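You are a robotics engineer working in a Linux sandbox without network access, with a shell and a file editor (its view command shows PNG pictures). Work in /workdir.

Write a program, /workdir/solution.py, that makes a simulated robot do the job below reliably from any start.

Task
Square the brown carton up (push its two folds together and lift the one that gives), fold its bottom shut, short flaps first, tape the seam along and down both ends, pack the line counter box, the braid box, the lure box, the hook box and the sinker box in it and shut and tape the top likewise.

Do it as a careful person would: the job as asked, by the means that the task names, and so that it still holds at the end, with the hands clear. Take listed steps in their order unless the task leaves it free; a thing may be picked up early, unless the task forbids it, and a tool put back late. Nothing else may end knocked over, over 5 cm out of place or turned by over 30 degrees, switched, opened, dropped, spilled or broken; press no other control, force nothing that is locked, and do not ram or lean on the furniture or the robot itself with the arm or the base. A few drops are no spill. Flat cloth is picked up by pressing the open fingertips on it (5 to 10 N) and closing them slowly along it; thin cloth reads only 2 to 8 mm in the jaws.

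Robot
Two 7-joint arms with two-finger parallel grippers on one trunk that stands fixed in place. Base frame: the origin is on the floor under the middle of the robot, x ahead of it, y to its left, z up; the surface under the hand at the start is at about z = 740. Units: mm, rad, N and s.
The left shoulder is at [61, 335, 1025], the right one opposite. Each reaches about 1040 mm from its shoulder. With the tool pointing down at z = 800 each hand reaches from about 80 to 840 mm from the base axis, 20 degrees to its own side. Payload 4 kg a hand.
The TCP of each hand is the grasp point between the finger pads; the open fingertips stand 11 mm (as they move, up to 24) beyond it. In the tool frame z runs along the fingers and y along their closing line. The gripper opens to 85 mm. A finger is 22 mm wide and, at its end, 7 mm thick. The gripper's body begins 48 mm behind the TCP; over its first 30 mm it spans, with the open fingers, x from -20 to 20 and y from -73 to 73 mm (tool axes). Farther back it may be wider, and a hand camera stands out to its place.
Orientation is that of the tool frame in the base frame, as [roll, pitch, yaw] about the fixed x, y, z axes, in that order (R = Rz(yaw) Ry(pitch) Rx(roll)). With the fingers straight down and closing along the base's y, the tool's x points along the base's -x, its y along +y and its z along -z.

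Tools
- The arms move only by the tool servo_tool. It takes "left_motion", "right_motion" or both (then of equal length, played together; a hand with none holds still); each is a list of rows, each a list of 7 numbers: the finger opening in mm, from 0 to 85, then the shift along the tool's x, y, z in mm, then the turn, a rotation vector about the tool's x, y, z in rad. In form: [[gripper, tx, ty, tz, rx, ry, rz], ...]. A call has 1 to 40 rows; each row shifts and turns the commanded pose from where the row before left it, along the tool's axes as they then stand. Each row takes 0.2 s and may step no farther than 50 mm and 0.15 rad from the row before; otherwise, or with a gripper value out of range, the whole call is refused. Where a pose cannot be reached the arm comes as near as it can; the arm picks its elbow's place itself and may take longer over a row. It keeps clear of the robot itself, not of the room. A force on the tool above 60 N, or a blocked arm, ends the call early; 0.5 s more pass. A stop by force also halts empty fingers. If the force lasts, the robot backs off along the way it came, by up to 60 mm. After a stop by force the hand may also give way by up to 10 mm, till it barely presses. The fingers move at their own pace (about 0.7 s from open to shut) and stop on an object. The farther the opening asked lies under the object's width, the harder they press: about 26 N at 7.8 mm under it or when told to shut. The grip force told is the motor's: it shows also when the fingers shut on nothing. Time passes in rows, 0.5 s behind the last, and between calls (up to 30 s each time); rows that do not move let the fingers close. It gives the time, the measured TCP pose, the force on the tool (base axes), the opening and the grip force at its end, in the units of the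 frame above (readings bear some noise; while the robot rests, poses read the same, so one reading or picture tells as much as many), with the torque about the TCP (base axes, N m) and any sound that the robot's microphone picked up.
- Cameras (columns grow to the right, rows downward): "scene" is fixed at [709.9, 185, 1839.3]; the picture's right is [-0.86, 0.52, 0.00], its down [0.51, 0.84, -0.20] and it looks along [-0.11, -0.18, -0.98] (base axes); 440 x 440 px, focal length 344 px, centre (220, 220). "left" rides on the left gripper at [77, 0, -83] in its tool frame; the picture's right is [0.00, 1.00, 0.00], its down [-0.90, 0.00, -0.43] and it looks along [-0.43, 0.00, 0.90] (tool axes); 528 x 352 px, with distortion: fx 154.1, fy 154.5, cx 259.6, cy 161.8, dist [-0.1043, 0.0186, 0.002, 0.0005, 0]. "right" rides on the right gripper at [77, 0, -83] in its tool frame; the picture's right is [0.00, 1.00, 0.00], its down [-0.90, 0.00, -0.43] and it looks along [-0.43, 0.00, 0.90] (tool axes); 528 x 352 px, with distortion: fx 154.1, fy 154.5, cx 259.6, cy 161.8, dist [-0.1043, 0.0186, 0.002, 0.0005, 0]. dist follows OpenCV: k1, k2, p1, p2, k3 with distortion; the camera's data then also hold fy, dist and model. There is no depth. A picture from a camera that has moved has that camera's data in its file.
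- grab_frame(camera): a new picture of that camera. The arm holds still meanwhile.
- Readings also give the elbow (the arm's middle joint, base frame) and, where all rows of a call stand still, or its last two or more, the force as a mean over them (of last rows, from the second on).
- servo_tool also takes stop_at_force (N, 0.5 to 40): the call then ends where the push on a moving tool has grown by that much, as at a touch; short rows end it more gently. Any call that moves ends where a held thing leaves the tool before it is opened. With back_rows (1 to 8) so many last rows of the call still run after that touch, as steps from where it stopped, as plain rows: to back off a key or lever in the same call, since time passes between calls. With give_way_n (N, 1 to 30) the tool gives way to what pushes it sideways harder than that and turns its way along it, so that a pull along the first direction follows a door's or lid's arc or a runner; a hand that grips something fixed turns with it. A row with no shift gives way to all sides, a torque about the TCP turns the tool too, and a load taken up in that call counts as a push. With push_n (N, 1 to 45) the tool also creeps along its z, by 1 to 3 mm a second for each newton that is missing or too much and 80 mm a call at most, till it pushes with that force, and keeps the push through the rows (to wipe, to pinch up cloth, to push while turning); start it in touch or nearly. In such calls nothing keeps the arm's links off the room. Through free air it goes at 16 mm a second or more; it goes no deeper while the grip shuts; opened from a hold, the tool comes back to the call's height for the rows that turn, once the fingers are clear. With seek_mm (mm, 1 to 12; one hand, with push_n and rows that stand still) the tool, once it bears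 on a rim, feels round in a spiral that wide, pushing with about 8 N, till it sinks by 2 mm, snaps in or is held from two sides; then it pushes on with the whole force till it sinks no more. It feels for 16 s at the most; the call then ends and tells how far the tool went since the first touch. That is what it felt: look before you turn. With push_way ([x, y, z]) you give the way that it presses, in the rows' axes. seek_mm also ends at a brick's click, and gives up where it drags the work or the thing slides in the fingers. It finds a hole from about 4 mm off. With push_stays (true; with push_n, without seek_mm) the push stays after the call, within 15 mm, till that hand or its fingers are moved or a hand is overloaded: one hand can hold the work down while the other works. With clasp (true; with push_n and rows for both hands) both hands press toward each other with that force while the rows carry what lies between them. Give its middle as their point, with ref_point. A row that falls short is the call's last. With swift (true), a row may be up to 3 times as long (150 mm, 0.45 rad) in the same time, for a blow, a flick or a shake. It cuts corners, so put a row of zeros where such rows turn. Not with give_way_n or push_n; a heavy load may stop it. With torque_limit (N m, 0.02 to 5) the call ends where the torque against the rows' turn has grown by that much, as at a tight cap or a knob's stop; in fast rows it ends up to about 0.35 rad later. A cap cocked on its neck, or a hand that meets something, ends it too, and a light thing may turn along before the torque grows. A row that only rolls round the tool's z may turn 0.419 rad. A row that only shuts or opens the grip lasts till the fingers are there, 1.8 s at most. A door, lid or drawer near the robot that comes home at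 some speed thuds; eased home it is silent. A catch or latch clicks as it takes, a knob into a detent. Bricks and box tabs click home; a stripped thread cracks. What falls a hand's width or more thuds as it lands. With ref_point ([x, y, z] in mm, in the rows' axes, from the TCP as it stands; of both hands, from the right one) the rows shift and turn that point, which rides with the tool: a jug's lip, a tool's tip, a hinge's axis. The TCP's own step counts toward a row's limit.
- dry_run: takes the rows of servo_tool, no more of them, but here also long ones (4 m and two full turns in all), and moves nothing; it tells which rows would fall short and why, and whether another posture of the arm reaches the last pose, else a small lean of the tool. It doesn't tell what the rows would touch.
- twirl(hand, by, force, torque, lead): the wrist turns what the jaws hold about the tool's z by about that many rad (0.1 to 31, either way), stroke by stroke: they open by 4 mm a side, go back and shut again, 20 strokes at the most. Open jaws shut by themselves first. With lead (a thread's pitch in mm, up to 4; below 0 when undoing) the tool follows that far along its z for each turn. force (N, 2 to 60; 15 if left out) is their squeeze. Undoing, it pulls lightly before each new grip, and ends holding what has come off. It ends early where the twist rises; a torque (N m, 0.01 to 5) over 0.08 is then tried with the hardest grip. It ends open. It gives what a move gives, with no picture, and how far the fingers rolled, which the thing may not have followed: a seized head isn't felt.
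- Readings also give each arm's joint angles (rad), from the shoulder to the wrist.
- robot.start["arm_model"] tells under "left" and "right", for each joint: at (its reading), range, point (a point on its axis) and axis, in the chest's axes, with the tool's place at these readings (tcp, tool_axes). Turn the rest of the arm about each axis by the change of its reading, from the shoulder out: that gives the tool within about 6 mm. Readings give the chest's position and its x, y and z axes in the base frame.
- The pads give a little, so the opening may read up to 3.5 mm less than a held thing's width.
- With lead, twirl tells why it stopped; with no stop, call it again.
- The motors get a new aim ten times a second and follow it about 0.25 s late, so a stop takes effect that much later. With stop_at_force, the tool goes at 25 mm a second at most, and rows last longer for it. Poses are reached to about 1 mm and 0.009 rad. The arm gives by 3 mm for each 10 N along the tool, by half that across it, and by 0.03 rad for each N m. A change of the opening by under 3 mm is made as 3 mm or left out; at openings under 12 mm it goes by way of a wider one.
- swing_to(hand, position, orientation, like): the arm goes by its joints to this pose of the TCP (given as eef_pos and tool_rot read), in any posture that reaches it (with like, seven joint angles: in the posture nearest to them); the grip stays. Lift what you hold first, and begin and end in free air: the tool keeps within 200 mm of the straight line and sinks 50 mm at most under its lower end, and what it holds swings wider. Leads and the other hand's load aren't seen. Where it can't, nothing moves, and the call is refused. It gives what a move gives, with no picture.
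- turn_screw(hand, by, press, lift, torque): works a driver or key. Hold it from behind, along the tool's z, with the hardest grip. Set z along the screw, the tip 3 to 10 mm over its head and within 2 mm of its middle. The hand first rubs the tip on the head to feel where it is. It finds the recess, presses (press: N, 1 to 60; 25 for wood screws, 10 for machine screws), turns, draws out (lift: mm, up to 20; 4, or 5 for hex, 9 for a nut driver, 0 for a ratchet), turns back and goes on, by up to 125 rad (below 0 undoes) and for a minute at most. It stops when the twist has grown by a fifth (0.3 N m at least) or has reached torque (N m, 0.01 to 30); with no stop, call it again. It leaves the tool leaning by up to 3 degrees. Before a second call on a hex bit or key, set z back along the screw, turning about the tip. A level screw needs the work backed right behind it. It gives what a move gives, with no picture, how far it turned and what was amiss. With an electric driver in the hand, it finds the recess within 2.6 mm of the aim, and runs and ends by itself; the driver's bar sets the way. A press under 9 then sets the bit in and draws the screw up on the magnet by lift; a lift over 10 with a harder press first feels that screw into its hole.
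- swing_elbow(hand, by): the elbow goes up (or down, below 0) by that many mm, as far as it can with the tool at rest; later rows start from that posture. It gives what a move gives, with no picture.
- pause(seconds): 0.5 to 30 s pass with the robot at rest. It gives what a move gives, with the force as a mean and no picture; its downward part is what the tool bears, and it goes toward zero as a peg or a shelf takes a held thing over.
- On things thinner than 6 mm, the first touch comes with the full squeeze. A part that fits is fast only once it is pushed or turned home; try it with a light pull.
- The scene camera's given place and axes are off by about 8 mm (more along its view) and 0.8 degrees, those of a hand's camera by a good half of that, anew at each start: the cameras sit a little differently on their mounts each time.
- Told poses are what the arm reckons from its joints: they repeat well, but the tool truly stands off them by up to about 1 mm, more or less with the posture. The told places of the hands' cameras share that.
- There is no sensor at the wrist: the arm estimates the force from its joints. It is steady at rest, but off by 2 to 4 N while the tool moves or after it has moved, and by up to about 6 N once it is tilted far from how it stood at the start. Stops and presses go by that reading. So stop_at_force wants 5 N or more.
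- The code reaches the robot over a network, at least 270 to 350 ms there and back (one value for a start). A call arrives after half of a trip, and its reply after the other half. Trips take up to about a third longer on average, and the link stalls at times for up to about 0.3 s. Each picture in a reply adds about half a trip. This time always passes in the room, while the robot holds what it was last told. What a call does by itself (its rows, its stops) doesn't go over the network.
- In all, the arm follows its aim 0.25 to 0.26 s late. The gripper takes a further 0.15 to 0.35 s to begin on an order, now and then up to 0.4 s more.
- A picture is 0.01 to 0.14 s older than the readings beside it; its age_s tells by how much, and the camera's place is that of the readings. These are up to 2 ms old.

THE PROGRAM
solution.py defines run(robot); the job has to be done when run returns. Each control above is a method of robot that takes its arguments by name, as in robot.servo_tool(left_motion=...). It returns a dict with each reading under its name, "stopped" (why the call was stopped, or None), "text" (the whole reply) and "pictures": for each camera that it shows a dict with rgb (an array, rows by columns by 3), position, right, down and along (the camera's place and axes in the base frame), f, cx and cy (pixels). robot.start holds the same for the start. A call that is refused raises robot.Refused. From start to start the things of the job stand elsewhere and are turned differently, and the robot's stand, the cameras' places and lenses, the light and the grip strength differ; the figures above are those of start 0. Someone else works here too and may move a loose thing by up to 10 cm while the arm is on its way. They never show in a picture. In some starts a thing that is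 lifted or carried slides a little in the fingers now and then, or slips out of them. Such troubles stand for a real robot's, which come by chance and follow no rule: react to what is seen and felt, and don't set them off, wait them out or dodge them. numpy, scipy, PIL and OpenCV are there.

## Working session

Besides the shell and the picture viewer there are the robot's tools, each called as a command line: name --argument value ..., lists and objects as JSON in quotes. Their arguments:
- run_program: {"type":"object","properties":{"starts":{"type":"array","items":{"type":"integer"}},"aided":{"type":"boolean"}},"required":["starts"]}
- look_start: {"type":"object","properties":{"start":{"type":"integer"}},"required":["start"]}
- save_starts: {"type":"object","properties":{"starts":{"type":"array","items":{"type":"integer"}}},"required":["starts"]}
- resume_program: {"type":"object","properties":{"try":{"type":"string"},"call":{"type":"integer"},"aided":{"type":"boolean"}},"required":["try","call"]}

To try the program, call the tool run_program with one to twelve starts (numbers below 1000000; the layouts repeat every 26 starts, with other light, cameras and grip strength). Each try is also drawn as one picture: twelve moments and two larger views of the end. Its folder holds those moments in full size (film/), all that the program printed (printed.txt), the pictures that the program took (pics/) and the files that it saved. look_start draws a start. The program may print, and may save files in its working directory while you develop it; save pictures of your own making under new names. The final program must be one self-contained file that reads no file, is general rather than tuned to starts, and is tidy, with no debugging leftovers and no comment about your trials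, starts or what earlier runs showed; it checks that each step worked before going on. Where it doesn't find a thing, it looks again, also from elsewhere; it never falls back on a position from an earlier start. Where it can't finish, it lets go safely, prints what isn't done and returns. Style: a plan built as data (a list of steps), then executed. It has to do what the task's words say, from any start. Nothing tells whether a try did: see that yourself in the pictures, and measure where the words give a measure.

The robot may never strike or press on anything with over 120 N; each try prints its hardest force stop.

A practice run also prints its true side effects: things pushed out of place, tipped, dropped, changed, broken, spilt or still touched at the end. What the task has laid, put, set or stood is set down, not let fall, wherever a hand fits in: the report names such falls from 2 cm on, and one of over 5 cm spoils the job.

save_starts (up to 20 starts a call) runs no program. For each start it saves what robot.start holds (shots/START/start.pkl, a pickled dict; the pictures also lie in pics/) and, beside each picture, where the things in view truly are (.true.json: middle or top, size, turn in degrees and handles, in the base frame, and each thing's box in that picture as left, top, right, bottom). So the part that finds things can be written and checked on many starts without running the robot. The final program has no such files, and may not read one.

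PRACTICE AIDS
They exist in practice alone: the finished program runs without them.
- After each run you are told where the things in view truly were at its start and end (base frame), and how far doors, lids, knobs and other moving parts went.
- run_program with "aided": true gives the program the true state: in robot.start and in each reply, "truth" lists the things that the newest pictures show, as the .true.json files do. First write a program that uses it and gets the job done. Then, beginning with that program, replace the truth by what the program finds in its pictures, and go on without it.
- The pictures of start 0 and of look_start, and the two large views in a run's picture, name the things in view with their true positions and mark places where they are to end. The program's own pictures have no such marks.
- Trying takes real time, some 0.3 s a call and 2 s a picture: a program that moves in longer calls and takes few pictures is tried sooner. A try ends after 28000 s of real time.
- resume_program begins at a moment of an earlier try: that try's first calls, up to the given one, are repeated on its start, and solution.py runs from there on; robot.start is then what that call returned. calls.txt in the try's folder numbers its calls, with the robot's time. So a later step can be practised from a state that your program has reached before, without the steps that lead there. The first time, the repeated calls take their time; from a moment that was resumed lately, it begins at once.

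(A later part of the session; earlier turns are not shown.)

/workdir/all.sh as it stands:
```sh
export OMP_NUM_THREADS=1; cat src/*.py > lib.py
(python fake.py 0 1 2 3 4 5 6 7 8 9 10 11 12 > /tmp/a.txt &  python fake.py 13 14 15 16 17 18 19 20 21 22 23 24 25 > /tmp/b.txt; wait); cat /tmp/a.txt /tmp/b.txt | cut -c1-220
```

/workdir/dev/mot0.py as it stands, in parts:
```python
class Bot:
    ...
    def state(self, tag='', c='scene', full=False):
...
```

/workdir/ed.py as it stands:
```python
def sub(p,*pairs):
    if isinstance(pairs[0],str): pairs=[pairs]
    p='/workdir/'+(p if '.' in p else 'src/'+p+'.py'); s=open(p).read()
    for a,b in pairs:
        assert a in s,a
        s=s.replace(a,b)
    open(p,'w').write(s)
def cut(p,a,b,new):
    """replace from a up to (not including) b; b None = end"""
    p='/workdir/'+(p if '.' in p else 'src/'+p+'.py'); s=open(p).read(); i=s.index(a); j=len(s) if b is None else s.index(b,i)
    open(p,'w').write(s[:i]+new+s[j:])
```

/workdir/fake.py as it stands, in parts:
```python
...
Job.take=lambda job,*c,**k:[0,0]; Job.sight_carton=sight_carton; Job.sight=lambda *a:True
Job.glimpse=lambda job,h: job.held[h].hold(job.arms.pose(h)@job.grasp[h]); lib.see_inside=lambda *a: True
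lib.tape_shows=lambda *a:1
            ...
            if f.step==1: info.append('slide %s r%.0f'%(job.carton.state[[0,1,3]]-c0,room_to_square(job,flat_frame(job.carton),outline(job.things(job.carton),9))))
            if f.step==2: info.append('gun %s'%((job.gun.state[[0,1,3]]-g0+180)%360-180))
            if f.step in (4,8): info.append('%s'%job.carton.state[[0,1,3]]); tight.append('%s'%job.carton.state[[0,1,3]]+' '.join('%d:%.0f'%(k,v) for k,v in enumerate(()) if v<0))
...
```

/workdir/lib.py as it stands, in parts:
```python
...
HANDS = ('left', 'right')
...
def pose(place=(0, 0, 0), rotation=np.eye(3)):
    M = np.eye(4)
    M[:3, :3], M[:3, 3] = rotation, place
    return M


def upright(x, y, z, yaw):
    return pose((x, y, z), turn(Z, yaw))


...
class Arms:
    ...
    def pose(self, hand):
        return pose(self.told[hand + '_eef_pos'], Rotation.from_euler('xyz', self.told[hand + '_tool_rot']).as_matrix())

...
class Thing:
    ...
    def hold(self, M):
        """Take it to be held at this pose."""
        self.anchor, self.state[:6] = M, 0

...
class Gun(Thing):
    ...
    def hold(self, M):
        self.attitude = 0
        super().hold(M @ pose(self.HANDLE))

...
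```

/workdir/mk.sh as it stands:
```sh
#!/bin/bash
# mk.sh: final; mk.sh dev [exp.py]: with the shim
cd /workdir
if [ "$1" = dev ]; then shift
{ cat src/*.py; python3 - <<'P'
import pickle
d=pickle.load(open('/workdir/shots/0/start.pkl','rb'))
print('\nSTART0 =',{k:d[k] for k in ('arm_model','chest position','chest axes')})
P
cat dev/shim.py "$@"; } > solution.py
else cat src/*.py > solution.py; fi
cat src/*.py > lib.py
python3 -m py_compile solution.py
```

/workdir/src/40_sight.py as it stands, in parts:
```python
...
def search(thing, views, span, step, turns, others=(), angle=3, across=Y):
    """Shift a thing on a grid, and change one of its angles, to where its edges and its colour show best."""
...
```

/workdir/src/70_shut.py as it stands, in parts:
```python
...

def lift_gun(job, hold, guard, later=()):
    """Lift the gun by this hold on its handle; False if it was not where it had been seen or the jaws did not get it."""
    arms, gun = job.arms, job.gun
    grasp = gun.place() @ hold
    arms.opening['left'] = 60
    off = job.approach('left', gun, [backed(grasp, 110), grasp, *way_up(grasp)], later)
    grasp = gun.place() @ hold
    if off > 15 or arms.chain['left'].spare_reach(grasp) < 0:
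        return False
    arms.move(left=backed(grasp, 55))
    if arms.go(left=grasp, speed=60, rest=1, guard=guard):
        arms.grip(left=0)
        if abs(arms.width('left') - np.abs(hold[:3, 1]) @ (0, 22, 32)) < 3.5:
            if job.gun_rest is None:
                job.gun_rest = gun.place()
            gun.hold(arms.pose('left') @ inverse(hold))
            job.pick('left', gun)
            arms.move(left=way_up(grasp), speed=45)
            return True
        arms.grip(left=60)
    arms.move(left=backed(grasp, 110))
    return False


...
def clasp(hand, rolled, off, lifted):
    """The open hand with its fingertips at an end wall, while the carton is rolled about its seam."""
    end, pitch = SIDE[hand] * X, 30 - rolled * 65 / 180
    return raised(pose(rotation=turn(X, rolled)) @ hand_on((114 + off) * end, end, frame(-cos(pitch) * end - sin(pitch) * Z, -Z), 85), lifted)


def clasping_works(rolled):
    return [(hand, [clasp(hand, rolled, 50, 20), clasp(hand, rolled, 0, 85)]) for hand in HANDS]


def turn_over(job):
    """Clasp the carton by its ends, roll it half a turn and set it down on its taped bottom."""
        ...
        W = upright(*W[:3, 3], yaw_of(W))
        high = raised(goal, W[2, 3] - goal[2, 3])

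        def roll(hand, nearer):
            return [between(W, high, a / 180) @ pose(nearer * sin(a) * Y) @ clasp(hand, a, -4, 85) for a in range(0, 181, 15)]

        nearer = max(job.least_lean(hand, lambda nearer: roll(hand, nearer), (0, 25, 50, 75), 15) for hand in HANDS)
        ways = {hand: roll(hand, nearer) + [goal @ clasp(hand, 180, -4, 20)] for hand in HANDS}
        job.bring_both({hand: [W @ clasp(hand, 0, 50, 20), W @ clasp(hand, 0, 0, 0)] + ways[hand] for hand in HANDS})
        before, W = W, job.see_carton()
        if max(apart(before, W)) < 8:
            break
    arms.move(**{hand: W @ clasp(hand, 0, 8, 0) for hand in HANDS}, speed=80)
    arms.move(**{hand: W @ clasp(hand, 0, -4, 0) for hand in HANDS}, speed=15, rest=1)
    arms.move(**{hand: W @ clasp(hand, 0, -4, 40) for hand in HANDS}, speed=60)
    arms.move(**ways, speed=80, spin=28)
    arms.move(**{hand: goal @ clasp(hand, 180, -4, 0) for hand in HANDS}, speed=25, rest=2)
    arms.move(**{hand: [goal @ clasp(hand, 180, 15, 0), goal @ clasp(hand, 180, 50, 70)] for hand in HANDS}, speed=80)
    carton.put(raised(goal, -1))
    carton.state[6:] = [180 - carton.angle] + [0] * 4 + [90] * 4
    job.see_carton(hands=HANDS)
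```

```bash
cd /workdir && python - <<'EOF'
import re,glob,numpy as np
np.set_printoptions(precision=0,suppress=True)
for f in sorted(glob.glob('runs/06[78]*/log.txt')):
    step=0; P={}
    for l in open(f):
        if l.startswith('===='): step=int(l.split()[1])
        m=re.search(r'SEE carton #\d+ .* a[\d.]+  (\S+) (\S+) (\S+) \|',l)
        if m: P[step]=np.array(m.groups(),float)
    ks=[k for k in (4,5,6,7,8,13,14,15,16) if k in P]
    print(f[5:-8].replace('_start',' '),P[4],*[str(P[b]-P[a]).replace('.','').replace('  ',' ') if b!=8 else '| %s'%P[8] for a,b in zip(ks,ks[1:])])
EOF
grep -n "def stand_up" -A42 src/60_square.py
```

```text
067 117 [602.  25.  80.] [1 0 0] [3 1 2] [-3 -1 1] | [632.  91.  94.] [5 0 0] [ 1 4 -1] [-3 1 1] [1 1 0]
067 129 [660. 108. 100.] [ 1 -3 -1] [5 3 4] [-4 0 1] | [652. 123. 103.] [ 5 -3 0] [1 3 0] [0 0 0] [-2 3 -1]
067 520 [621. 149. 105.] [ 0 -1 0] [5 1 3] [-6 -1 2] | [612. 164. 109.] [10 5 -1] [-2 -1 0] [0 0 0] [-2 3 -1]
067 522 [624.  77.  90.] [-1 0 -1] [8 1 4] [-4 2 1] | [623.  72.  89.] [ 6 1 -1] [ 0 -1 0] [1 0 0] [-1 4 -1]
067 523 [521.  94.  95.] [-2 9 0] [5 3 1] [-3 -1 1] | [521.  89.  93.] [ 4 4 -1] [ 0 -1 0] [1 0 0] [ 0 -2 0]
067 525 [620. 116. 100.] [-2 -2 -1] [1 4 4] [-7 -1 2] | [623. 130. 103.] [4 0 0] [-3 1 0] [-1 0 1] [-2 3 0]
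067 531 [623.  45.  85.] [ 0 1 -1] [3 2 3] [-4 -2 1] | [632.  60.  84.] [ 2 -1 -1] [1 0 0] [0 0 0] [0 2 0]
067 536 [620.  50.  85.] [ 0 -2 0] [3 2 2] [-4 0 1] | [632.  50.  84.] [ 2 0 -1] [0 0 1] [-2 1 1] [ 0 4 -1]
067 541 [650.  75.  95.] [ 1 -1 0] [5 1 4] [-5 1 2] | [642.  70.  88.]
067 544 [583.   6.  75.] [1 0 0] [2 2 2] [-4 -1 1] | [602.  10.  74.] [ 5 -2 0] [ 0 -1 0] [1 1 0] [-1 0 1]
068 541 [642.  64.  90.] [1 1 0] [7 1 4] [-4 2 0] | [642.  71.  88.] [5 1 0] [1 0 0] [0 1 0] [0 1 0]
068 547 [622.  79.  90.] [-1 3 -1] [4 3 3] [-4 1 1] | [632.  91.  93.] [ 8 -1 0] [-1 1 0] [0 0 0] [ 1 3 -1]
068 549 [520.  99.  95.] [ 1 3 -1] [7 2 2] [-6 1 1] | [523.  92.  93.] [ 8 2 -1] [-3 -1 0] [ 1 -1 0] [0 4 0]
068 550 [619. 100.  96.] [ 1 -4 -1] [5 4 4] [-6 1 1] | [620. 112.  98.] [ 5 0 -1] [2 0 0] [-1 1 0] [-109  38  6]
068 552 [629. 134. 105.] [0 3 0] [6 4 4] [-3 -1 2] | [631. 142. 103.] [9 1 0] [-1 3 0] [ 0 -2 0] [-2 4 0]
068 553 [639.  99.  95.] [ 1 -5 -1] [1 1 3] [-6 1 0] | [619.  71.  89.] [ 4 -3 -1] [1 1 0] [0 1 1] [ 0 1 -1]
068 554 [581. 119. 100.] [ 0 -2 0] [7 3 4] [-103 -66  18]
068 555 [557. 170. 110.] [-1 4 -1] [7 3 3] [-6 -3 2] | [600. 171. 108.] [5 3 0] [0 0 0] [-2 -1 1] [0 1 0]
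068 556 [611. 140. 105.] [ 0 -4 -2] [6 4 4] [-6 1 1] | [634. 142. 103.] [ 7 3 -1] [0 1 0] [1 0 0] [-1 2 0]
068 558 [649. 100.  95.] [ 1 -4 -1] [2 3 4] [-4 0 1] | [618.  72.  88.] [6 0 0] [ 1 -1 0] [-1 1 0] [0 1 0]
170:def stand_up(job):
171-    """Pinch the upper long flap of the bottom and stand the carton on its top flaps."""
172-    arms, carton = job.arms, job.carton
173-    W = job.best_spot(ON_LEGS, [('left', [raised(LEG_PINCH, 20)]), *closing_works(), *clasping_works(0)], 20)
174-    for _ in range(2 * TRIES):
175-        if carton.lying and carton.angle < 80:
176-            square_up(job)
177-        K = carton.middle()
178-        if not carton.lying and max(apart(K, W)) < 20:
179-            return
180-        carried = [pose((*between(K, W, share)[:2, 3], height), between(K, W, share)[:3, :3]) @ LEG_PINCH
181-                   for share, height in ((0, 890), (0.25, 925), (0.5, 935), (0.75, 920), (1, 890))]
182-        arms.opening['left'] = 50
183-        arms.travel('left', [backed(K @ LEG_PINCH, 70), K @ LEG_PINCH, *carried, W @ LEG_PINCH])
184-        job.see_carton()
185-        if apart(carton.middle(), K)[0] > 10:
186-            continue
187-        arms.move(left=carton.middle() @ LEG_PINCH, rest=1)
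188-        arms.grip(left=0)
189-        if arms.width('left') > 1:
190-            job.pick('left', carton)
191-            try:
192-                arms.move(left=carried, speed=80, spin=22, rest=1)
193-                arms.go(left=raised(W, 2) @ LEG_PINCH, speed=25, rest=2, guard=12)
194-            except Lost:
195-                pass
196-            middle = arms.pose('left') @ inverse(LEG_PINCH)
197-            carton.lying = middle[2, 2] < 0.7
198-            rests = upright(*middle[:2, 3], TABLE + Carton.BOARD if carton.lying else ON_LEGS, yaw_of(middle))
199-            job.let_go('left', 40, rests @ pose(-75 * carton.lying * X))
200-        arms.opening['left'] = 40
201-        arms.move(left=backed(arms.aim['left'], 60), rest=1)
202-        job.see_carton({6: (78, 100)}, HANDS)
203-    raise Trouble('the carton does not stand in its place')
```

```bash
cd /workdir && python - <<'EOF'
from ed import *
sub('70_shut','''def clasping_works(rolled):
    return [(hand, [clasp(hand, rolled, 50, 20), clasp(hand, rolled, 0, 85)]) for hand in HANDS]
''','''def clasping_works(rolled):
    """With the carton turned a little to the left, as folding its long flaps tends to leave it."""
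    return [(hand, [upright(0, 0, 0, 5 * (rolled == 0)) @ clasp(hand, rolled, *place) for place in ((40, 15), (0, 85))])
            for hand in HANDS]
''')
sub('70_shut',"[W @ clasp(hand, 0, 50, 20), W @ clasp(hand, 0, 0, 0)]","[W @ clasp(hand, 0, 40, 15), W @ clasp(hand, 0, 0, 0)]")
sub('70_shut',"goal @ clasp(hand, 180, 50, 70)]","goal @ clasp(hand, 180, 40, 70)]")
sub('fake.py',"            if f.step==2:","""            if f.step in (4,6,7,9): job.carton.state[[0,1,3]]+={4:(2,5,0),6:(5,2,4),7:(-5,0,2),9:(7,2,0)}[f.step]
            if f.step==2:""")
sub('fake.py',"Job.glimpse=lambda job,h: job.held[h].hold(job.arms.pose(h)@job.grasp[h]);","Job.glimpse=lambda job,h: (job.held[h].hold(job.arms.pose(h)@job.grasp[h]),np.zeros(6))[1];")
EOF
timeout 575 bash all.sh
```

```text
0 [612. 145. 105.] TROUBLE 7 a move ended early (out of reach) in ['tape_seam:1895', 'run_tape:1853', 'roll:1849'] sw 10 9s 7 take_gun limit q7 3; 7 run_tape l REACH 325;
1 r-15/0 l-11/0 l15/-15 l15/0 l15/-15 [622.  75.  90.] [630.  90.  95.] sw 22 27s
2 r-15/0 l-11/0 l15/-20 r11/20 l15/-20 [642.  75.  90.] [620.  50.  85.] sw 30 31s
3 r-15/0 l-11/0 r11/0 l15/10 l15/0 [522.  95.  95.] [520.  90.  95.] sw 48 35s 9 sweep l REACH 431; 16 take_gun limit q7 3;
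4 r-15/0 l-11/0 l15/-10 l15/0 l15/-5 [622.  95.  95.] [620. 110. 100.] sw 30 28s 9 sweep l REACH 346;
5 l-15/0 r-15/20 l15/-5 l15/10 l15/0 [622. 115. 100.] [620. 130. 105.] sw 48 28s 7 taped r arm-thing 1; 16 take_gun limit q7 3;
6 r-15/0 l-11/0 l15/-20 l15/0 l15/-5 [612. 145. 105.] [630. 140. 105.] sw 29 26s 7 take_gun limit q7 3; 9 sweep l REACH 345;
7 r-15/0 r-15/15 l15/-20 l15/0 l15/-15 [632.  95.  95.] [630.  90.  95.] sw 31 29s 9 approach limit q5 3; 15 fold_long_flaps limit q7 5;
8 [582. 115. 100.] TROUBLE 7 a move ended early (out of reach) in ['tape_seam:1895', 'run_tape:1853', 'roll:1849'] sw 12 7s 7 take_gun limit q7 3; 7 run_tape l REACH 331;
9 r-15/0 l-11/-5 l15/0 l15/10 l15/0 [562. 165. 110.] [600. 170. 110.] sw 25 25s
10 l-15/0 l-15/20 l15/-5 l15/10 l15/-5 [612. 135. 105.] [630. 140. 105.] sw 34 30s
11 r-15/0 r-15/15 l15/-20 l11/0 l11/-20 [632.  45.  85.] [640.  60.  85.] sw 30 32s 3 overbend l table 1; 7 take_gun limit q7 3; 12 approach limit q5 4; 12 set_box_in limit q5 4;
12 r-15/0 r-15/10 l15/-15 r7/20 l15/-15 [652.  95.  95.] [620.  70.  90.] sw 27 28s
13 r-15/0 r-15/10 l15/-15 l11/0 l15/-20 [602.  35.  80.] [620.  70.  90.] sw 34 29s
14 r-15/0 r-15/15 l15/-5 l15/10 l15/0 [582.  95.  95.] [610. 110. 100.] sw 43 30s 9 sweep l REACH 357; 16 take_gun limit q7 3;
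15 r-15/0 r-15/15 l15/-15 l15/0 l15/-15 [632.  95.  95.] [630.  90.  95.] sw 26 27s 3 overbend l table 1;
16 r-15/0 l-11/10 r7/10 l11/0 l15/-20 [602.  35.  80.] [630.  70.  90.] sw 24 27s 7 take_gun limit q7 3; 16 take_gun limit q7 3;
17 r-15/0 l-11/0 l15/-10 l15/0 l15/-10 [652.  95.  95.] [640. 120. 105.] sw 32 27s 9 sweep l REACH 337;
18 [602. 125. 105.] TROUBLE 7 a move ended early (out of reach) in ['tape_seam:1895', 'run_tape:1853', 'roll:1849'] sw 11 7s 7 take_gun limit q7 3; 7 run_tape l REACH 339;
19 r-15/0 l-11/10 l15/-20 l11/0 l15/-20 [662.  95.  95.] [630.  70.  90.] sw 33 29s 3 overbend l table 1;
20 r-15/0 l-11/0 l15/-5 l15/10 l15/0 [592.  75.  90.] [600.  90.  95.] sw 26 26s 7 take_gun limit q7 3; 9 sweep l REACH 331;
21 r-15/0 l-11/0 l15/-20 NONE NONE l11/0 l15/-20 [662.  75.  95.] [640.  70.  90.] sw 41 53s 7 take_gun limit q7 4;
22 r-15/0 l-11/0 l15/-15 l15/0 l15/-15 [622.  95.  95.] [630.  90.  95.] sw 24 27s
23 r-15/0 l-11/0 l15/-15 l15/0 l15/-10 [642.  95.  95.] [640. 110. 100.] sw 24 25s 9 sweep l REACH 339;
24 r-15/0 r-11/5 r15/5 r11/20 r15/10 [582.   5.  75.] [600.  10.  75.] sw 25 28s 7 take_gun limit q7 3; 16 take_gun limit q7 3;
25 r-15/0 l-11/5 l15/-15 l15/0 l15/-15 [662. 105. 100.] [650. 120. 105.] sw 42 29s 7 take_gun limit q7 3; 9 sweep l REACH 335; 16 taped r arm-thing -4; 18 clear_hands r arm-thing -4;
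```

```bash
cd /workdir && for r in 067_start520 068_start554 068_start555 068_start556 068_start552 068_start550 067_start544; do echo $r; awk '/^====/{s=$2} s==7' runs/$r/log.txt | grep "lift_gun L\|run_tape L" | sed 's/.*servo //; s/ F .* q/ q/; s/heard.*//; s/run_tape//; s/lift_gun//; s/left hand out.*/OOR/' | sed -n '3p;4,$p' | tr -s ' ' | tr '\n' ' ' | cut -c1-420; echo; done; python fake.py 0 | cut -c1-200
```

```text
067_start520
 L 957 134 773 q[5 144 -4 50 -88 60 125]   L 958 133 774 q[5 145 -4 49 -88 61 124]   L 880 196 925 q[-9 100 -13 104 -92 58 140]   L 676 -33 1097 q[88 75 30 80 35 123 207]   L 644 58 1134 q[86 50 32 115 39 110 210]   L 547 351 1082 q[-159 71 -165 216 61 12 221]   L 534 388 1018 q[-158 76 -146 224 71 1 228]   L 540 368 1034 q[-154 60 -149 220 68 8 223]   L 532 393 1090 q[-170 58 -175 205 60 41 231]  

068_start554
 L 908 119 774 q[-10 140 -48 72 -48 53 134]   L 841 192 925 q[-29 102 -50 110 -55 57 136]   L 624 -65 1098 q[78 67 -15 94 71 126 187]   L 600 21 1142 q[64 40 -18 127 67 109 188]   L 529 326 1077 q[-158 78 -174 218 85 22 201]   L 448 295 1071 q[-224 38 -218 254 59 -22 186] OOR 

068_start555
 L 913 191 774 q[-29 160 -128 57 59 74 102]   L 850 269 925 q[-56 133 -129 92 56 80 86]   L 623 -2 1098 q[39 77 -96 104 127 156 156]   L 587 88 1132 q[11 57 -108 130 115 149 158]   L 472 374 1080 q[-182 94 -197 230 120 38 163]   L 458 410 1018 q[-184 104 -181 237 140 35 163]   L 465 391 1033 q[-180 88 -188 235 135 40 157]   L 470 379 1043 q[-176 79 -194 231 128 48 158]   L 456 416 1090 q[-181 91 -214 217 106 78 185] 

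068_start556
 L 951 206 775 q[-22 162 -125 41 58 72 96]   L 878 275 925 q[-53 130 -122 91 59 69 73]   L 659 -44 1097 q[48 84 -89 85 126 150 174]   L 631 48 1131 q[22 65 -100 114 118 145 172]   L 545 344 1080 q[-156 82 -172 215 101 23 185]   L 532 380 1018 q[-158 84 -152 223 112 9 190]   L 538 361 1032 q[-153 70 -157 219 107 17 186]   L 542 348 1043 q[-149 62 -161 216 104 25 184]   L 530 387 1089 q[-161 76 -186 204 94 57 202]  

068_start552
 L 961 208 774 q[-14 151 -57 42 -24 65 113]   L 885 272 923 q[-39 111 -64 95 -26 58 113]   L 690 -39 1097 q[69 82 -22 68 77 137 192]   L 655 52 1133 q[56 56 -24 105 74 125 191]   L 552 343 1082 q[-157 61 -158 217 -32 6 308]   L 539 380 1020 q[-154 70 -142 226 63 -6 231]   L 546 361 1036 q[-150 55 -145 221 59 3 225]   L 537 386 1093 q[-168 53 -174 204 57 38 229]  

068_start550
 L 884 214 774 q[-43 156 -123 86 67 56 85]   L 817 288 925 q[-68 129 -130 114 63 67 74]   L 645 -86 1098 q[51 87 -98 84 133 149 180]   L 629 8 1132 q[24 70 -109 111 124 145 180]   L 582 314 1082 q[-134 102 -177 200 110 46 191]   L 574 353 1018 q[-140 109 -164 207 122 38 194]   L 577 332 1034 q[-134 95 -166 205 122 44 186]   L 572 358 1091 q[-137 90 -184 191 105 72 205]  

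067_start544
 L 879 61 842 q[-0 117 -55 110 81 12 -23]   L 917 39 808 q[3 134 -67 84 82 23 -11]   L 954 16 774 q[12 154 -85 48 78 39 13]   L 954 17 775 q[12 154 -86 48 78 39 14]   L 869 68 924 q[-6 106 -68 112 82 27 -21]   L 537 -175 1099 q[55 76 -103 109 125 132 186]   L 559 -83 1132 q[28 63 -112 125 115 125 197]   L 631 216 1080 q[-98 120 -176 168 82 69 244]   L 641 255 1017 q[-102 131 -171 170 90 70 253]   L 636 236 1033 q[-98

  reach 7 23 37 [ 575.  255. 1103.] [ 44.   2.  39. 200. -54.  33. 299.]
0 [612. 145. 105.] slide [-65.  55.  10.] r5 gun [-26. -36.  20.] [612. 145. 105.] TROUBLE 7 a move ended early (out of reach) in ['tape_seam:1895', 'run_tape:1853', 'roll:1849'] sw 10 7s 7 take_gun l
```

```bash
cd /workdir && ./mk.sh dev && cp -r src bak/src_0103c
```

```text
(no output)
```

run_program --starts '[554,550,560,561,562,563,564,565,566,569]' --aided true

```text
start 554: the program ran to its end; ended at 1470 s after 680 calls; force stops 0; side effects: none; picture: runs/069_start554/film.png
truly, at the start (base frame, mm): line counter box middle [550.0, -197.0, 760.0], turned 93.0 degrees; brown carton inside top [618.0, 234.0, 818.0], turned -112.0 degrees; braid box middle [465.0, -103.0, 758.0], turned 135.0 degrees; lure box middle [409.0, 95.0, 754.0], turned -100.0 degrees; hook box middle [298.0, 1.0, 752.0], turned 160.0 degrees; sinker box middle [630.0, -94.0, 754.0], turned -65.0 degrees; brown carton left bottom flap middle [594.0, 282.0, 748.0], turned to 0.0 degrees (shut 90.0, open 0.0); brown carton front bottom flap middle [577.0, 251.0, 742.0], turned to 0.0 degrees (shut 90.0, open 0.0); brown carton back bottom flap middle [521.0, 112.0, 751.0], turned to 0.0 degrees (shut 90.0, open 0.0); brown carton left wall middle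 [673.0, 250.0, 748.0], turned to 2.0 degrees (shut 90.0, open 0.0); brown carton back wall middle [603.0, 78.0, 751.0], turned to 178.0 degrees (shut 90.0, open 0.0); brown carton left top flap middle [751.0, 218.0, 748.0], turned to 0.0 degrees (shut 90.0, open 0.0)
truly, at the end (base frame, mm): brown carton middle [679.0, 143.0, 792.0], turned -76.0 degrees; line counter box middle [665.0, 86.0, 767.0], turned 104.0 degrees; braid box middle [642.0, 181.0, 765.0], turned 104.0 degrees; hook box middle [565.0, 177.0, 759.0], turned 105.0 degrees; sinker box middle [581.0, 117.0, 787.0], turned -76.0 degrees; brown carton left top flap middle [589.0, 194.0, 840.0], turned to 88.7 degrees (shut 90.0, open 0.0); brown carton left wall middle [579.0, 230.0, 792.0], turned to 87.6 degrees (shut 90.0, open 0.0); brown carton right top flap middle [622.0, 50.0, 840.0], turned to 88.7 degrees (shut 90.0, open 0.0); brown carton right wall middle [632.0, 13.0, 792.0], turned to 87.6 degrees (shut 90.0, open 0.0); brown carton back top flap middle [561.0, 108.0, 866.0], turned to 53.1 degrees (shut 90.0, open 0.0); brown carton back wall middle [532.0, 101.0, 792.0], turned to 92.4 degrees (shut 90.0, open 0.0); brown carton front top flap middle [650.0, 136.0, 866.0], turned to 53.2 degrees (shut 90.0, open 0.0); carton leaflet middle [837.0, -215.0, 825.0], turned -134.0 degrees
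truly, parts that move: brown carton left bottom flap turns from 90 (shut) to 0 (open) degrees: 0 at the start, 0 to 134.2 on the way, 89.7 at the end; brown carton front bottom flap turns from 90 (shut) to 0 (open) degrees: 0 at the start, 0 to 90.3 on the way, 90 at the end; brown carton back bottom flap turns from 90 (shut) to 0 (open) degrees: 0 at the start, -2.4 to 90.3 on the way, 90 at the end; brown carton left wall turns from 90 (shut) to 0 (open) degrees: 2 at the start, 2 to 135 on the way, 87.6 at the end; brown carton back wall turns from 90 (shut) to 0 (open) degrees: 178 at the start, 45 to 178 on the way, 92.4 at the end; brown carton left top flap turns from 90 (shut) to 0 (open) degrees: 0 at the start, 0 to 130.8 on the way, 88.7 at the end; brown carton front top flap turns from 90 (shut) to 0 (open) degrees: 0 at the start, 0 to 90.3 on the way, 53.2 at the end; brown carton back top flap turns from 90 (shut) to 0 (open) degrees: 0 at the start, -3.3 to 90.3 on the way, 53.1 at the end
Could not tape the top: the right arm finds no way to [ 599.  162.  931.].
Could not tape the top: the tape gun is not to be seen.
Could not tape the top: the tape gun is not to be seen.
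FAILED step 16 Trouble('not done')

start 550: the program ran to its end; ended at 1246 s after 557 calls; force stops 0; side effects: none; picture: runs/069_start550/film.png
truly, at the start (base frame, mm): line counter box middle [513.0, -251.0, 760.0], turned 64.0 degrees; brown carton inside top [619.0, 230.0, 818.0], turned -135.0 degrees; braid box middle [497.0, -80.0, 758.0], turned -42.0 degrees; lure box middle [428.0, -128.0, 754.0], turned 106.0 degrees; hook box middle [606.0, -115.0, 752.0], turned -115.0 degrees; sinker box middle [336.0, 93.0, 754.0], turned 129.0 degrees; brown carton left bottom flap middle [615.0, 283.0, 748.0], turned to 0.0 degrees (shut 90.0, open 0.0); brown carton front bottom flap middle [588.0, 261.0, 742.0], turned to 0.0 degrees (shut 90.0, open 0.0); brown carton left wall middle [675.0, 223.0, 748.0], turned to 2.0 degrees (shut 90.0, open 0.0); brown carton back bottom flap middle [482.0, 155.0, 751.0], turned to 0.0 degrees (shut 90.0, open 0.0); brown carton left top flap middle [735.0, 163.0, 748.0], turned to 0.0 degrees (shut 90.0, open 0.0); brown carton front top flap middle [713.0, 135.0, 742.0], turned to 0.0 degrees (shut 90.0, open 0.0); brown carton back wall middle [545.0, 92.0, 751.0], turned to 178.0 degrees (shut 90.0, open 0.0); brown carton back top flap middle [607.0, 29.0, 751.0], turned to 0.0 degrees (shut 90.0, open 0.0)
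truly, at the end (base frame, mm): brown carton middle [700.0, 130.0, 792.0], turned -82.0 degrees; brown carton left wall middle [608.0, 226.0, 792.0], turned to 87.5 degrees (shut 90.0, open 0.0); brown carton left top flap middle [615.0, 189.0, 839.0], turned to 90.0 degrees (shut 90.0, open 0.0)
truly, parts that move: brown carton left bottom flap turns from 90 (shut) to 0 (open) degrees: 0 at the start, 0 to 134.6 on the way, 89.7 at the end; brown carton front bottom flap turns from 90 (shut) to 0 (open) degrees: 0 at the start, 0 to 90.3 on the way, 90 at the end; brown carton left wall turns from 90 (shut) to 0 (open) degrees: 2 at the start, 2 to 135 on the way, 87.5 at the end; brown carton back bottom flap turns from 90 (shut) to 0 (open) degrees: 0 at the start, -2.6 to 90.3 on the way, 90 at the end; brown carton left top flap turns from 90 (shut) to 0 (open) degrees: 0 at the start, 0 to 127.3 on the way, 90 at the end; brown carton front top flap turns from 90 (shut) to 0 (open) degrees: 0 at the start, 0 to 90.3 on the way, 90.3 at the end; brown carton back wall turns from 90 (shut) to 0 (open) degrees: 178 at the start, 45 to 178 on the way, 92.5 at the end; brown carton back top flap turns from 90 (shut) to 0 (open) degrees: 0 at the start, -4.4 to 90.3 on the way, 90.2 at the end
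done 18

start 560: the program ran to its end; ended at 1268 s after 583 calls; force stops 0; side effects: none; picture: runs/069_start560/film.png
truly, at the start (base frame, mm): line counter box middle [555.0, -229.0, 760.0], turned -145.0 degrees; brown carton inside top [669.0, 204.0, 818.0], turned -137.0 degrees; braid box middle [681.0, -118.0, 758.0], turned 84.0 degrees; lure box middle [352.0, -39.0, 754.0], turned -10.0 degrees; hook box middle [414.0, 124.0, 752.0], turned -145.0 degrees; sinker box middle [473.0, -170.0, 754.0], turned 142.0 degrees; brown carton back bottom flap middle [529.0, 135.0, 751.0], turned to 0.0 degrees (shut 90.0, open 0.0); brown carton front bottom flap middle [639.0, 237.0, 742.0], turned to 0.0 degrees (shut 90.0, open 0.0); brown carton left bottom flap middle [667.0, 258.0, 748.0], turned to 0.0 degrees (shut 90.0, open 0.0); brown carton back wall middle [589.0, 70.0, 751.0], turned to 178.0 degrees (shut 90.0, open 0.0); brown carton left wall middle [725.0, 195.0, 748.0], turned to 2.0 degrees (shut 90.0, open 0.0); brown carton back top flap middle [650.0, 5.0, 751.0], turned to 0.0 degrees (shut 90.0, open 0.0); brown carton front top flap middle [760.0, 106.0, 742.0], turned to 0.0 degrees (shut 90.0, open 0.0); brown carton left top flap middle [783.0, 133.0, 748.0], turned to 0.0 degrees (shut 90.0, open 0.0)
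truly, at the end (base frame, mm): brown carton middle [680.0, 125.0, 792.0], turned -82.0 degrees; brown carton left wall middle [589.0, 222.0, 792.0], turned to 87.5 degrees (shut 90.0, open 0.0); brown carton left top flap middle [596.0, 184.0, 839.0], turned to 90.0 degrees (shut 90.0, open 0.0)
truly, parts that move: brown carton back bottom flap turns from 90 (shut) to 0 (open) degrees: 0 at the start, -2.4 to 90.3 on the way, 90 at the end; brown carton front bottom flap turns from 90 (shut) to 0 (open) degrees: 0 at the start, 0 to 90.3 on the way, 90 at the end; brown carton left bottom flap turns from 90 (shut) to 0 (open) degrees: 0 at the start, 0 to 135.4 on the way, 89.7 at the end; brown carton back wall turns from 90 (shut) to 0 (open) degrees: 178 at the start, 45 to 178 on the way, 92.5 at the end; brown carton left wall turns from 90 (shut) to 0 (open) degrees: 2 at the start, 2 to 135 on the way, 87.5 at the end; brown carton back top flap turns from 90 (shut) to 0 (open) degrees: 0 at the start, -3.6 to 90.6 on the way, 90.2 at the end; brown carton front top flap turns from 90 (shut) to 0 (open) degrees: 0 at the start, 0 to 90.3 on the way, 90.3 at the end; brown carton left top flap turns from 90 (shut) to 0 (open) degrees: 0 at the start, 0 to 128.3 on the way, 90 at the end
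done 18

start 561: the program ran to its end; ended at 1282 s after 562 calls; force stops 0; side effects: none; picture: runs/069_start561/film.png
truly, at the start (base frame, mm): line counter box middle [652.0, -215.0, 760.0], turned 23.0 degrees; brown carton inside top [690.0, 159.0, 818.0], turned -135.0 degrees; braid box middle [532.0, -186.0, 758.0], turned -137.0 degrees; lure box middle [477.0, -131.0, 754.0], turned -134.0 degrees; hook box middle [429.0, -83.0, 752.0], turned -137.0 degrees; sinker box middle [366.0, -54.0, 754.0], turned 133.0 degrees; brown carton back bottom flap middle [552.0, 84.0, 751.0], turned to 0.0 degrees (shut 90.0, open 0.0); brown carton back top flap middle [678.0, -42.0, 751.0], turned to 0.0 degrees (shut 90.0, open 0.0); brown carton back wall middle [615.0, 21.0, 751.0], turned to 178.0 degrees (shut 90.0, open 0.0); brown carton front bottom flap middle [658.0, 190.0, 742.0], turned to 0.0 degrees (shut 90.0, open 0.0); brown carton left bottom flap middle [686.0, 212.0, 748.0], turned to 0.0 degrees (shut 90.0, open 0.0); brown carton left wall middle [746.0, 152.0, 748.0], turned to 2.0 degrees (shut 90.0, open 0.0); brown carton front top flap middle [784.0, 64.0, 742.0], turned to 0.0 degrees (shut 90.0, open 0.0); brown carton left top flap middle [806.0, 92.0, 748.0], turned to 0.0 degrees (shut 90.0, open 0.0); carton leaflet middle [905.0, -296.0, 825.0], turned -135.0 degrees
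truly, at the end (base frame, mm): brown carton middle [711.0, 99.0, 792.0], turned -87.0 degrees
truly, parts that move: brown carton back bottom flap turns from 90 (shut) to 0 (open) degrees: 0 at the start, -2.6 to 90.3 on the way, 90 at the end; brown carton back top flap turns from 90 (shut) to 0 (open) degrees: 0 at the start, -4.7 to 90.6 on the way, 90.2 at the end; brown carton back wall turns from 90 (shut) to 0 (open) degrees: 178 at the start, 45 to 178 on the way, 92.4 at the end; brown carton front bottom flap turns from 90 (shut) to 0 (open) degrees: 0 at the start, 0 to 90.3 on the way, 90 at the end; brown carton left bottom flap turns from 90 (shut) to 0 (open) degrees: 0 at the start, 0 to 136.2 on the way, 89.7 at the end; brown carton left wall turns from 90 (shut) to 0 (open) degrees: 2 at the start, 2 to 135 on the way, 87.6 at the end; brown carton front top flap turns from 90 (shut) to 0 (open) degrees: 0 at the start, 0 to 90.3 on the way, 90.3 at the end; brown carton left top flap turns from 90 (shut) to 0 (open) degrees: 0 at the start, 0 to 129.3 on the way, 90 at the end
done 18

start 562: the program ran to its end; ended at 1274 s after 571 calls; force stops 0; side effects: none; picture: runs/069_start562/film.png
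truly, at the start (base frame, mm): line counter box middle [618.0, -315.0, 760.0], turned 16.0 degrees; brown carton inside top [669.0, 212.0, 818.0], turned -132.0 degrees; braid box middle [558.0, -195.0, 758.0], turned 166.0 degrees; lure box middle [756.0, -175.0, 754.0], turned 39.0 degrees; hook box middle [480.0, -125.0, 752.0], turned -115.0 degrees; sinker box middle [424.0, -63.0, 754.0], turned -69.0 degrees; brown carton back bottom flap middle [536.0, 130.0, 751.0], turned to 0.0 degrees (shut 90.0, open 0.0); brown carton front bottom flap middle [636.0, 241.0, 742.0], turned to 0.0 degrees (shut 90.0, open 0.0); brown carton left bottom flap middle [663.0, 265.0, 748.0], turned to 0.0 degrees (shut 90.0, open 0.0); brown carton back wall middle [602.0, 71.0, 751.0], turned to 178.0 degrees (shut 90.0, open 0.0); brown carton left wall middle [726.0, 208.0, 748.0], turned to 2.0 degrees (shut 90.0, open 0.0); brown carton back top flap middle [668.0, 11.0, 751.0], turned to 0.0 degrees (shut 90.0, open 0.0); brown carton front top flap middle [768.0, 122.0, 742.0], turned to 0.0 degrees (shut 90.0, open 0.0); brown carton left top flap middle [789.0, 151.0, 748.0], turned to 0.0 degrees (shut 90.0, open 0.0)
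truly, at the end (base frame, mm): brown carton middle [709.0, 50.0, 792.0], turned -96.0 degrees
truly, parts that move: brown carton back bottom flap turns from 90 (shut) to 0 (open) degrees: 0 at the start, -2.6 to 90.3 on the way, 90 at the end; brown carton front bottom flap turns from 90 (shut) to 0 (open) degrees: 0 at the start, 0 to 90.4 on the way, 90 at the end; brown carton left bottom flap turns from 90 (shut) to 0 (open) degrees: 0 at the start, 0 to 134.4 on the way, 89.7 at the end; brown carton back wall turns from 90 (shut) to 0 (open) degrees: 178 at the start, 45 to 178 on the way, 92.3 at the end; brown carton left wall turns from 90 (shut) to 0 (open) degrees: 2 at the start, 2 to 135 on the way, 87.7 at the end; brown carton back top flap turns from 90 (shut) to 0 (open) degrees: 0 at the start, -4.1 to 90.3 on the way, 90.1 at the end; brown carton front top flap turns from 90 (shut) to 0 (open) degrees: 0 at the start, -0.2 to 90.3 on the way, 90.3 at the end; brown carton left top flap turns from 90 (shut) to 0 (open) degrees: 0 at the start, 0 to 129.6 on the way, 90 at the end
done 18

start 563: the program ran to its end; ended at 1214 s after 562 calls; force stops 0; side effects: none; picture: runs/069_start563/film.png
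truly, at the start (base frame, mm): line counter box middle [660.0, -130.0, 760.0], turned -68.0 degrees; brown carton inside top [626.0, 246.0, 818.0], turned -116.0 degrees; braid box middle [514.0, -137.0, 758.0], turned 130.0 degrees; lure box middle [387.0, -42.0, 754.0], turned 151.0 degrees; hook box middle [493.0, -30.0, 752.0], turned 138.0 degrees; sinker box middle [395.0, 85.0, 754.0], turned 168.0 degrees; brown carton front bottom flap middle [586.0, 266.0, 742.0], turned to 0.0 degrees (shut 90.0, open 0.0); brown carton back bottom flap middle [521.0, 131.0, 751.0], turned to 0.0 degrees (shut 90.0, open 0.0); brown carton left bottom flap middle [605.0, 295.0, 748.0], turned to 0.0 degrees (shut 90.0, open 0.0); brown carton back wall middle [601.0, 92.0, 751.0], turned to 178.0 degrees (shut 90.0, open 0.0); brown carton left wall middle [682.0, 258.0, 748.0], turned to 2.0 degrees (shut 90.0, open 0.0); brown carton back top flap middle [681.0, 53.0, 751.0], turned to 0.0 degrees (shut 90.0, open 0.0); brown carton left top flap middle [758.0, 221.0, 748.0], turned to 0.0 degrees (shut 90.0, open 0.0); brown carton front top flap middle [746.0, 188.0, 742.0], turned to 0.0 degrees (shut 90.0, open 0.0)
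truly, at the end (base frame, mm): brown carton middle [723.0, 141.0, 792.0], turned -78.0 degrees; brown carton left wall middle [625.0, 231.0, 792.0], turned to 87.8 degrees (shut 90.0, open 0.0)
truly, parts that move: brown carton front bottom flap turns from 90 (shut) to 0 (open) degrees: 0 at the start, 0 to 90.5 on the way, 90 at the end; brown carton back bottom flap turns from 90 (shut) to 0 (open) degrees: 0 at the start, -2.7 to 90.3 on the way, 90 at the end; brown carton left bottom flap turns from 90 (shut) to 0 (open) degrees: 0 at the start, 0 to 135.9 on the way, 89.7 at the end; brown carton back wall turns from 90 (shut) to 0 (open) degrees: 178 at the start, 45 to 178 on the way, 92.2 at the end; brown carton left wall turns from 90 (shut) to 0 (open) degrees: 2 at the start, 2 to 135 on the way, 87.8 at the end; brown carton back top flap turns from 90 (shut) to 0 (open) degrees: 0 at the start, -3.6 to 90.6 on the way, 90.2 at the end; brown carton left top flap turns from 90 (shut) to 0 (open) degrees: 0 at the start, 0 to 127.5 on the way, 90 at the end; brown carton front top flap turns from 90 (shut) to 0 (open) degrees: 0 at the start, -0.3 to 90.3 on the way, 90.3 at the end
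done 18

start 564: the program ran to its end; ended at 1193 s after 540 calls; force stops 0; side effects: none; picture: runs/069_start564/film.png
truly, at the start (base frame, mm): line counter box middle [676.0, -83.0, 760.0], turned 82.0 degrees; brown carton inside top [671.0, 277.0, 818.0], turned -129.0 degrees; braid box middle [456.0, 10.0, 758.0], turned 26.0 degrees; lure box middle [404.0, -90.0, 754.0], turned -63.0 degrees; hook box middle [319.0, -10.0, 752.0], turned 134.0 degrees; sinker box middle [537.0, -132.0, 754.0], turned -103.0 degrees; brown carton back bottom flap middle [543.0, 188.0, 751.0], turned to 0.0 degrees (shut 90.0, open 0.0); brown carton front bottom flap middle [637.0, 305.0, 742.0], turned to 0.0 degrees (shut 90.0, open 0.0); brown carton left bottom flap middle [662.0, 330.0, 748.0], turned to 0.0 degrees (shut 90.0, open 0.0); brown carton back wall middle [612.0, 133.0, 751.0], turned to 178.0 degrees (shut 90.0, open 0.0); brown carton left wall middle [728.0, 277.0, 748.0], turned to 2.0 degrees (shut 90.0, open 0.0); brown carton back top flap middle [682.0, 77.0, 751.0], turned to 0.0 degrees (shut 90.0, open 0.0); brown carton front top flap middle [775.0, 194.0, 742.0], turned to 0.0 degrees (shut 90.0, open 0.0); brown carton left top flap middle [794.0, 224.0, 748.0], turned to 0.0 degrees (shut 90.0, open 0.0); carton leaflet middle [893.0, -207.0, 825.0], turned -138.0 degrees
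truly, at the end (base frame, mm): brown carton middle [698.0, 160.0, 792.0], turned -78.0 degrees; brown carton left wall middle [600.0, 250.0, 792.0], turned to 87.5 degrees (shut 90.0, open 0.0); brown carton left top flap middle [609.0, 213.0, 839.0], turned to 90.0 degrees (shut 90.0, open 0.0)
truly, parts that move: brown carton back bottom flap turns from 90 (shut) to 0 (open) degrees: 0 at the start, -2.8 to 90.3 on the way, 90.1 at the end; brown carton front bottom flap turns from 90 (shut) to 0 (open) degrees: 0 at the start, 0 to 90.3 on the way, 90 at the end; brown carton left bottom flap turns from 90 (shut) to 0 (open) degrees: 0 at the start, 0 to 138.1 on the way, 89.7 at the end; brown carton back wall turns from 90 (shut) to 0 (open) degrees: 178 at the start, 45 to 178 on the way, 92.5 at the end; brown carton left wall turns from 90 (shut) to 0 (open) degrees: 2 at the start, 2 to 135 on the way, 87.5 at the end; brown carton back top flap turns from 90 (shut) to 0 (open) degrees: 0 at the start, -3.9 to 90.3 on the way, 90.2 at the end; brown carton front top flap turns from 90 (shut) to 0 (open) degrees: 0 at the start, 0 to 90.3 on the way, 90.3 at the end; brown carton left top flap turns from 90 (shut) to 0 (open) degrees: 0 at the start, 0 to 129 on the way, 90 at the end
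done 18

start 565: the program ran to its end; ended at 1221 s after 561 calls; force stops 0; side effects: none; picture: runs/069_start565/film.png
truly, at the start (base frame, mm): line counter box middle [583.0, -300.0, 760.0], turned -161.0 degrees; brown carton inside top [690.0, 159.0, 818.0], turned -135.0 degrees; braid box middle [500.0, -209.0, 758.0], turned 63.0 degrees; lure box middle [477.0, -131.0, 754.0], turned -134.0 degrees; hook box middle [429.0, -83.0, 752.0], turned -137.0 degrees; sinker box middle [385.0, 4.0, 754.0], turned -123.0 degrees; brown carton back bottom flap middle [552.0, 84.0, 751.0], turned to 0.0 degrees (shut 90.0, open 0.0); brown carton front bottom flap middle [658.0, 190.0, 742.0], turned to 0.0 degrees (shut 90.0, open 0.0); brown carton left bottom flap middle [686.0, 212.0, 748.0], turned to 0.0 degrees (shut 90.0, open 0.0); brown carton back wall middle [615.0, 21.0, 751.0], turned to 178.0 degrees (shut 90.0, open 0.0); brown carton back top flap middle [678.0, -42.0, 751.0], turned to 0.0 degrees (shut 90.0, open 0.0); brown carton left wall middle [746.0, 152.0, 748.0], turned to 2.0 degrees (shut 90.0, open 0.0)
truly, at the end (base frame, mm): brown carton middle [711.0, 97.0, 792.0], turned -87.0 degrees
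truly, parts that move: brown carton back bottom flap turns from 90 (shut) to 0 (open) degrees: 0 at the start, -2.6 to 90.3 on the way, 90 at the end; brown carton front bottom flap turns from 90 (shut) to 0 (open) degrees: 0 at the start, 0 to 90.3 on the way, 90 at the end; brown carton left bottom flap turns from 90 (shut) to 0 (open) degrees: 0 at the start, 0 to 135.6 on the way, 89.7 at the end; brown carton back wall turns from 90 (shut) to 0 (open) degrees: 178 at the start, 45 to 178 on the way, 92.5 at the end; brown carton back top flap turns from 90 (shut) to 0 (open) degrees: 0 at the start, -4.6 to 90.3 on the way, 90.2 at the end; brown carton left wall turns from 90 (shut) to 0 (open) degrees: 2 at the start, 2 to 135 on the way, 87.5 at the end; brown carton left top flap turns from 90 (shut) to 0 (open) degrees: 0 at the start, 0 to 126.3 on the way, 90 at the end; brown carton front top flap turns from 90 (shut) to 0 (open) degrees: 0 at the start, 0 to 90.3 on the way, 90.3 at the end
done 18

start 566: the program ran to its end; ended at 1176 s after 547 calls; force stops 0; side effects: none; picture: runs/069_start566/film.png
truly, at the start (base frame, mm): line counter box middle [509.0, -200.0, 760.0], turned -169.0 degrees; brown carton inside top [631.0, 177.0, 818.0], turned -128.0 degrees; braid box middle [463.0, -115.0, 758.0], turned -142.0 degrees; lure box middle [400.0, -64.0, 754.0], turned -141.0 degrees; hook box middle [308.0, -52.0, 752.0], turned -41.0 degrees; sinker box middle [326.0, 43.0, 754.0], turned -110.0 degrees; brown carton left bottom flap middle [621.0, 229.0, 748.0], turned to 0.0 degrees (shut 90.0, open 0.0); brown carton front bottom flap middle [596.0, 204.0, 742.0], turned to 0.0 degrees (shut 90.0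, open 0.0); brown carton back wall middle [575.0, 31.0, 751.0], turned to 178.0 degrees (shut 90.0, open 0.0); brown carton back bottom flap middle [505.0, 85.0, 751.0], turned to 0.0 degrees (shut 90.0, open 0.0); brown carton back top flap middle [646.0, -23.0, 751.0], turned to 0.0 degrees (shut 90.0, open 0.0); brown carton left wall middle [688.0, 178.0, 748.0], turned to 2.0 degrees (shut 90.0, open 0.0); brown carton left top flap middle [755.0, 126.0, 748.0], turned to 0.0 degrees (shut 90.0, open 0.0); brown carton front top flap middle [737.0, 96.0, 742.0], turned to 0.0 degrees (shut 90.0, open 0.0); carton leaflet middle [787.0, -250.0, 825.0], turned -142.0 degrees
truly, at the end (base frame, mm): brown carton middle [686.0, 97.0, 792.0], turned -87.0 degrees; brown carton left wall middle [604.0, 202.0, 792.0], turned to 87.6 degrees (shut 90.0, open 0.0)
truly, parts that move: brown carton left bottom flap turns from 90 (shut) to 0 (open) degrees: 0 at the start, 0 to 133 on the way, 89.7 at the end; brown carton front bottom flap turns from 90 (shut) to 0 (open) degrees: 0 at the start, 0 to 90.3 on the way, 90 at the end; brown carton back wall turns from 90 (shut) to 0 (open) degrees: 178 at the start, 45 to 178 on the way, 92.4 at the end; brown carton back bottom flap turns from 90 (shut) to 0 (open) degrees: 0 at the start, -2.5 to 90.3 on the way, 90 at the end; brown carton back top flap turns from 90 (shut) to 0 (open) degrees: 0 at the start, -4.1 to 90.3 on the way, 90.2 at the end; brown carton left wall turns from 90 (shut) to 0 (open) degrees: 2 at the start, 2 to 135 on the way, 87.6 at the end; brown carton left top flap turns from 90 (shut) to 0 (open) degrees: 0 at the start, 0 to 127.1 on the way, 90 at the end; brown carton front top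 flap turns from 90 (shut) to 0 (open) degrees: 0 at the start, 0 to 90.3 on the way, 90.3 at the end
done 18

start 569: the program ran to its end; ended at 1204 s after 558 calls; force stops 0; side effects: none; picture: runs/069_start569/film.png
truly, at the start (base frame, mm): line counter box middle [520.0, -219.0, 760.0], turned -72.0 degrees; brown carton inside top [556.0, 258.0, 818.0], turned -126.0 degrees; braid box middle [432.0, -148.0, 758.0], turned -115.0 degrees; lure box middle [482.0, -59.0, 754.0], turned -25.0 degrees; hook box middle [340.0, -43.0, 752.0], turned -119.0 degrees; sinker box middle [332.0, 56.0, 754.0], turned 35.0 degrees; brown carton left bottom flap middle [544.0, 310.0, 748.0], turned to 0.0 degrees (shut 90.0, open 0.0); brown carton front bottom flap middle [520.0, 284.0, 742.0], turned to 0.0 degrees (shut 90.0, open 0.0); brown carton back bottom flap middle [431.0, 163.0, 751.0], turned to 0.0 degrees (shut 90.0, open 0.0); brown carton back top flap middle [574.0, 58.0, 751.0], turned to 0.0 degrees (shut 90.0, open 0.0); brown carton left wall middle [613.0, 259.0, 748.0], turned to 2.0 degrees (shut 90.0, open 0.0); brown carton back wall middle [503.0, 111.0, 751.0], turned to 178.0 degrees (shut 90.0, open 0.0); brown carton left top flap middle [681.0, 209.0, 748.0], turned to 0.0 degrees (shut 90.0, open 0.0); brown carton front top flap middle [663.0, 179.0, 742.0], turned to 0.0 degrees (shut 90.0, open 0.0); carton leaflet middle [831.0, -236.0, 825.0], turned -137.0 degrees
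truly, at the end (base frame, mm): brown carton middle [719.0, 132.0, 792.0], turned -82.0 degrees; brown carton left wall middle [628.0, 229.0, 792.0], turned to 87.5 degrees (shut 90.0, open 0.0)
truly, parts that move: brown carton left bottom flap turns from 90 (shut) to 0 (open) degrees: 0 at the start, 0 to 132.6 on the way, 89.7 at the end; brown carton front bottom flap turns from 90 (shut) to 0 (open) degrees: 0 at the start, 0 to 90.3 on the way, 90 at the end; brown carton back bottom flap turns from 90 (shut) to 0 (open) degrees: 0 at the start, -2.7 to 90.3 on the way, 90 at the end; brown carton back top flap turns from 90 (shut) to 0 (open) degrees: 0 at the start, -4.1 to 90.3 on the way, 90.2 at the end; brown carton left wall turns from 90 (shut) to 0 (open) degrees: 2 at the start, 2 to 135 on the way, 87.5 at the end; brown carton back wall turns from 90 (shut) to 0 (open) degrees: 178 at the start, 45 to 178 on the way, 92.4 at the end; brown carton left top flap turns from 90 (shut) to 0 (open) degrees: 0 at the start, 0 to 127.4 on the way, 90 at the end; brown carton front top flap turns from 90 (shut) to 0 (open) degrees: 0 at the start, 0 to 90.3 on the way, 90.3 at the end
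done 18
```

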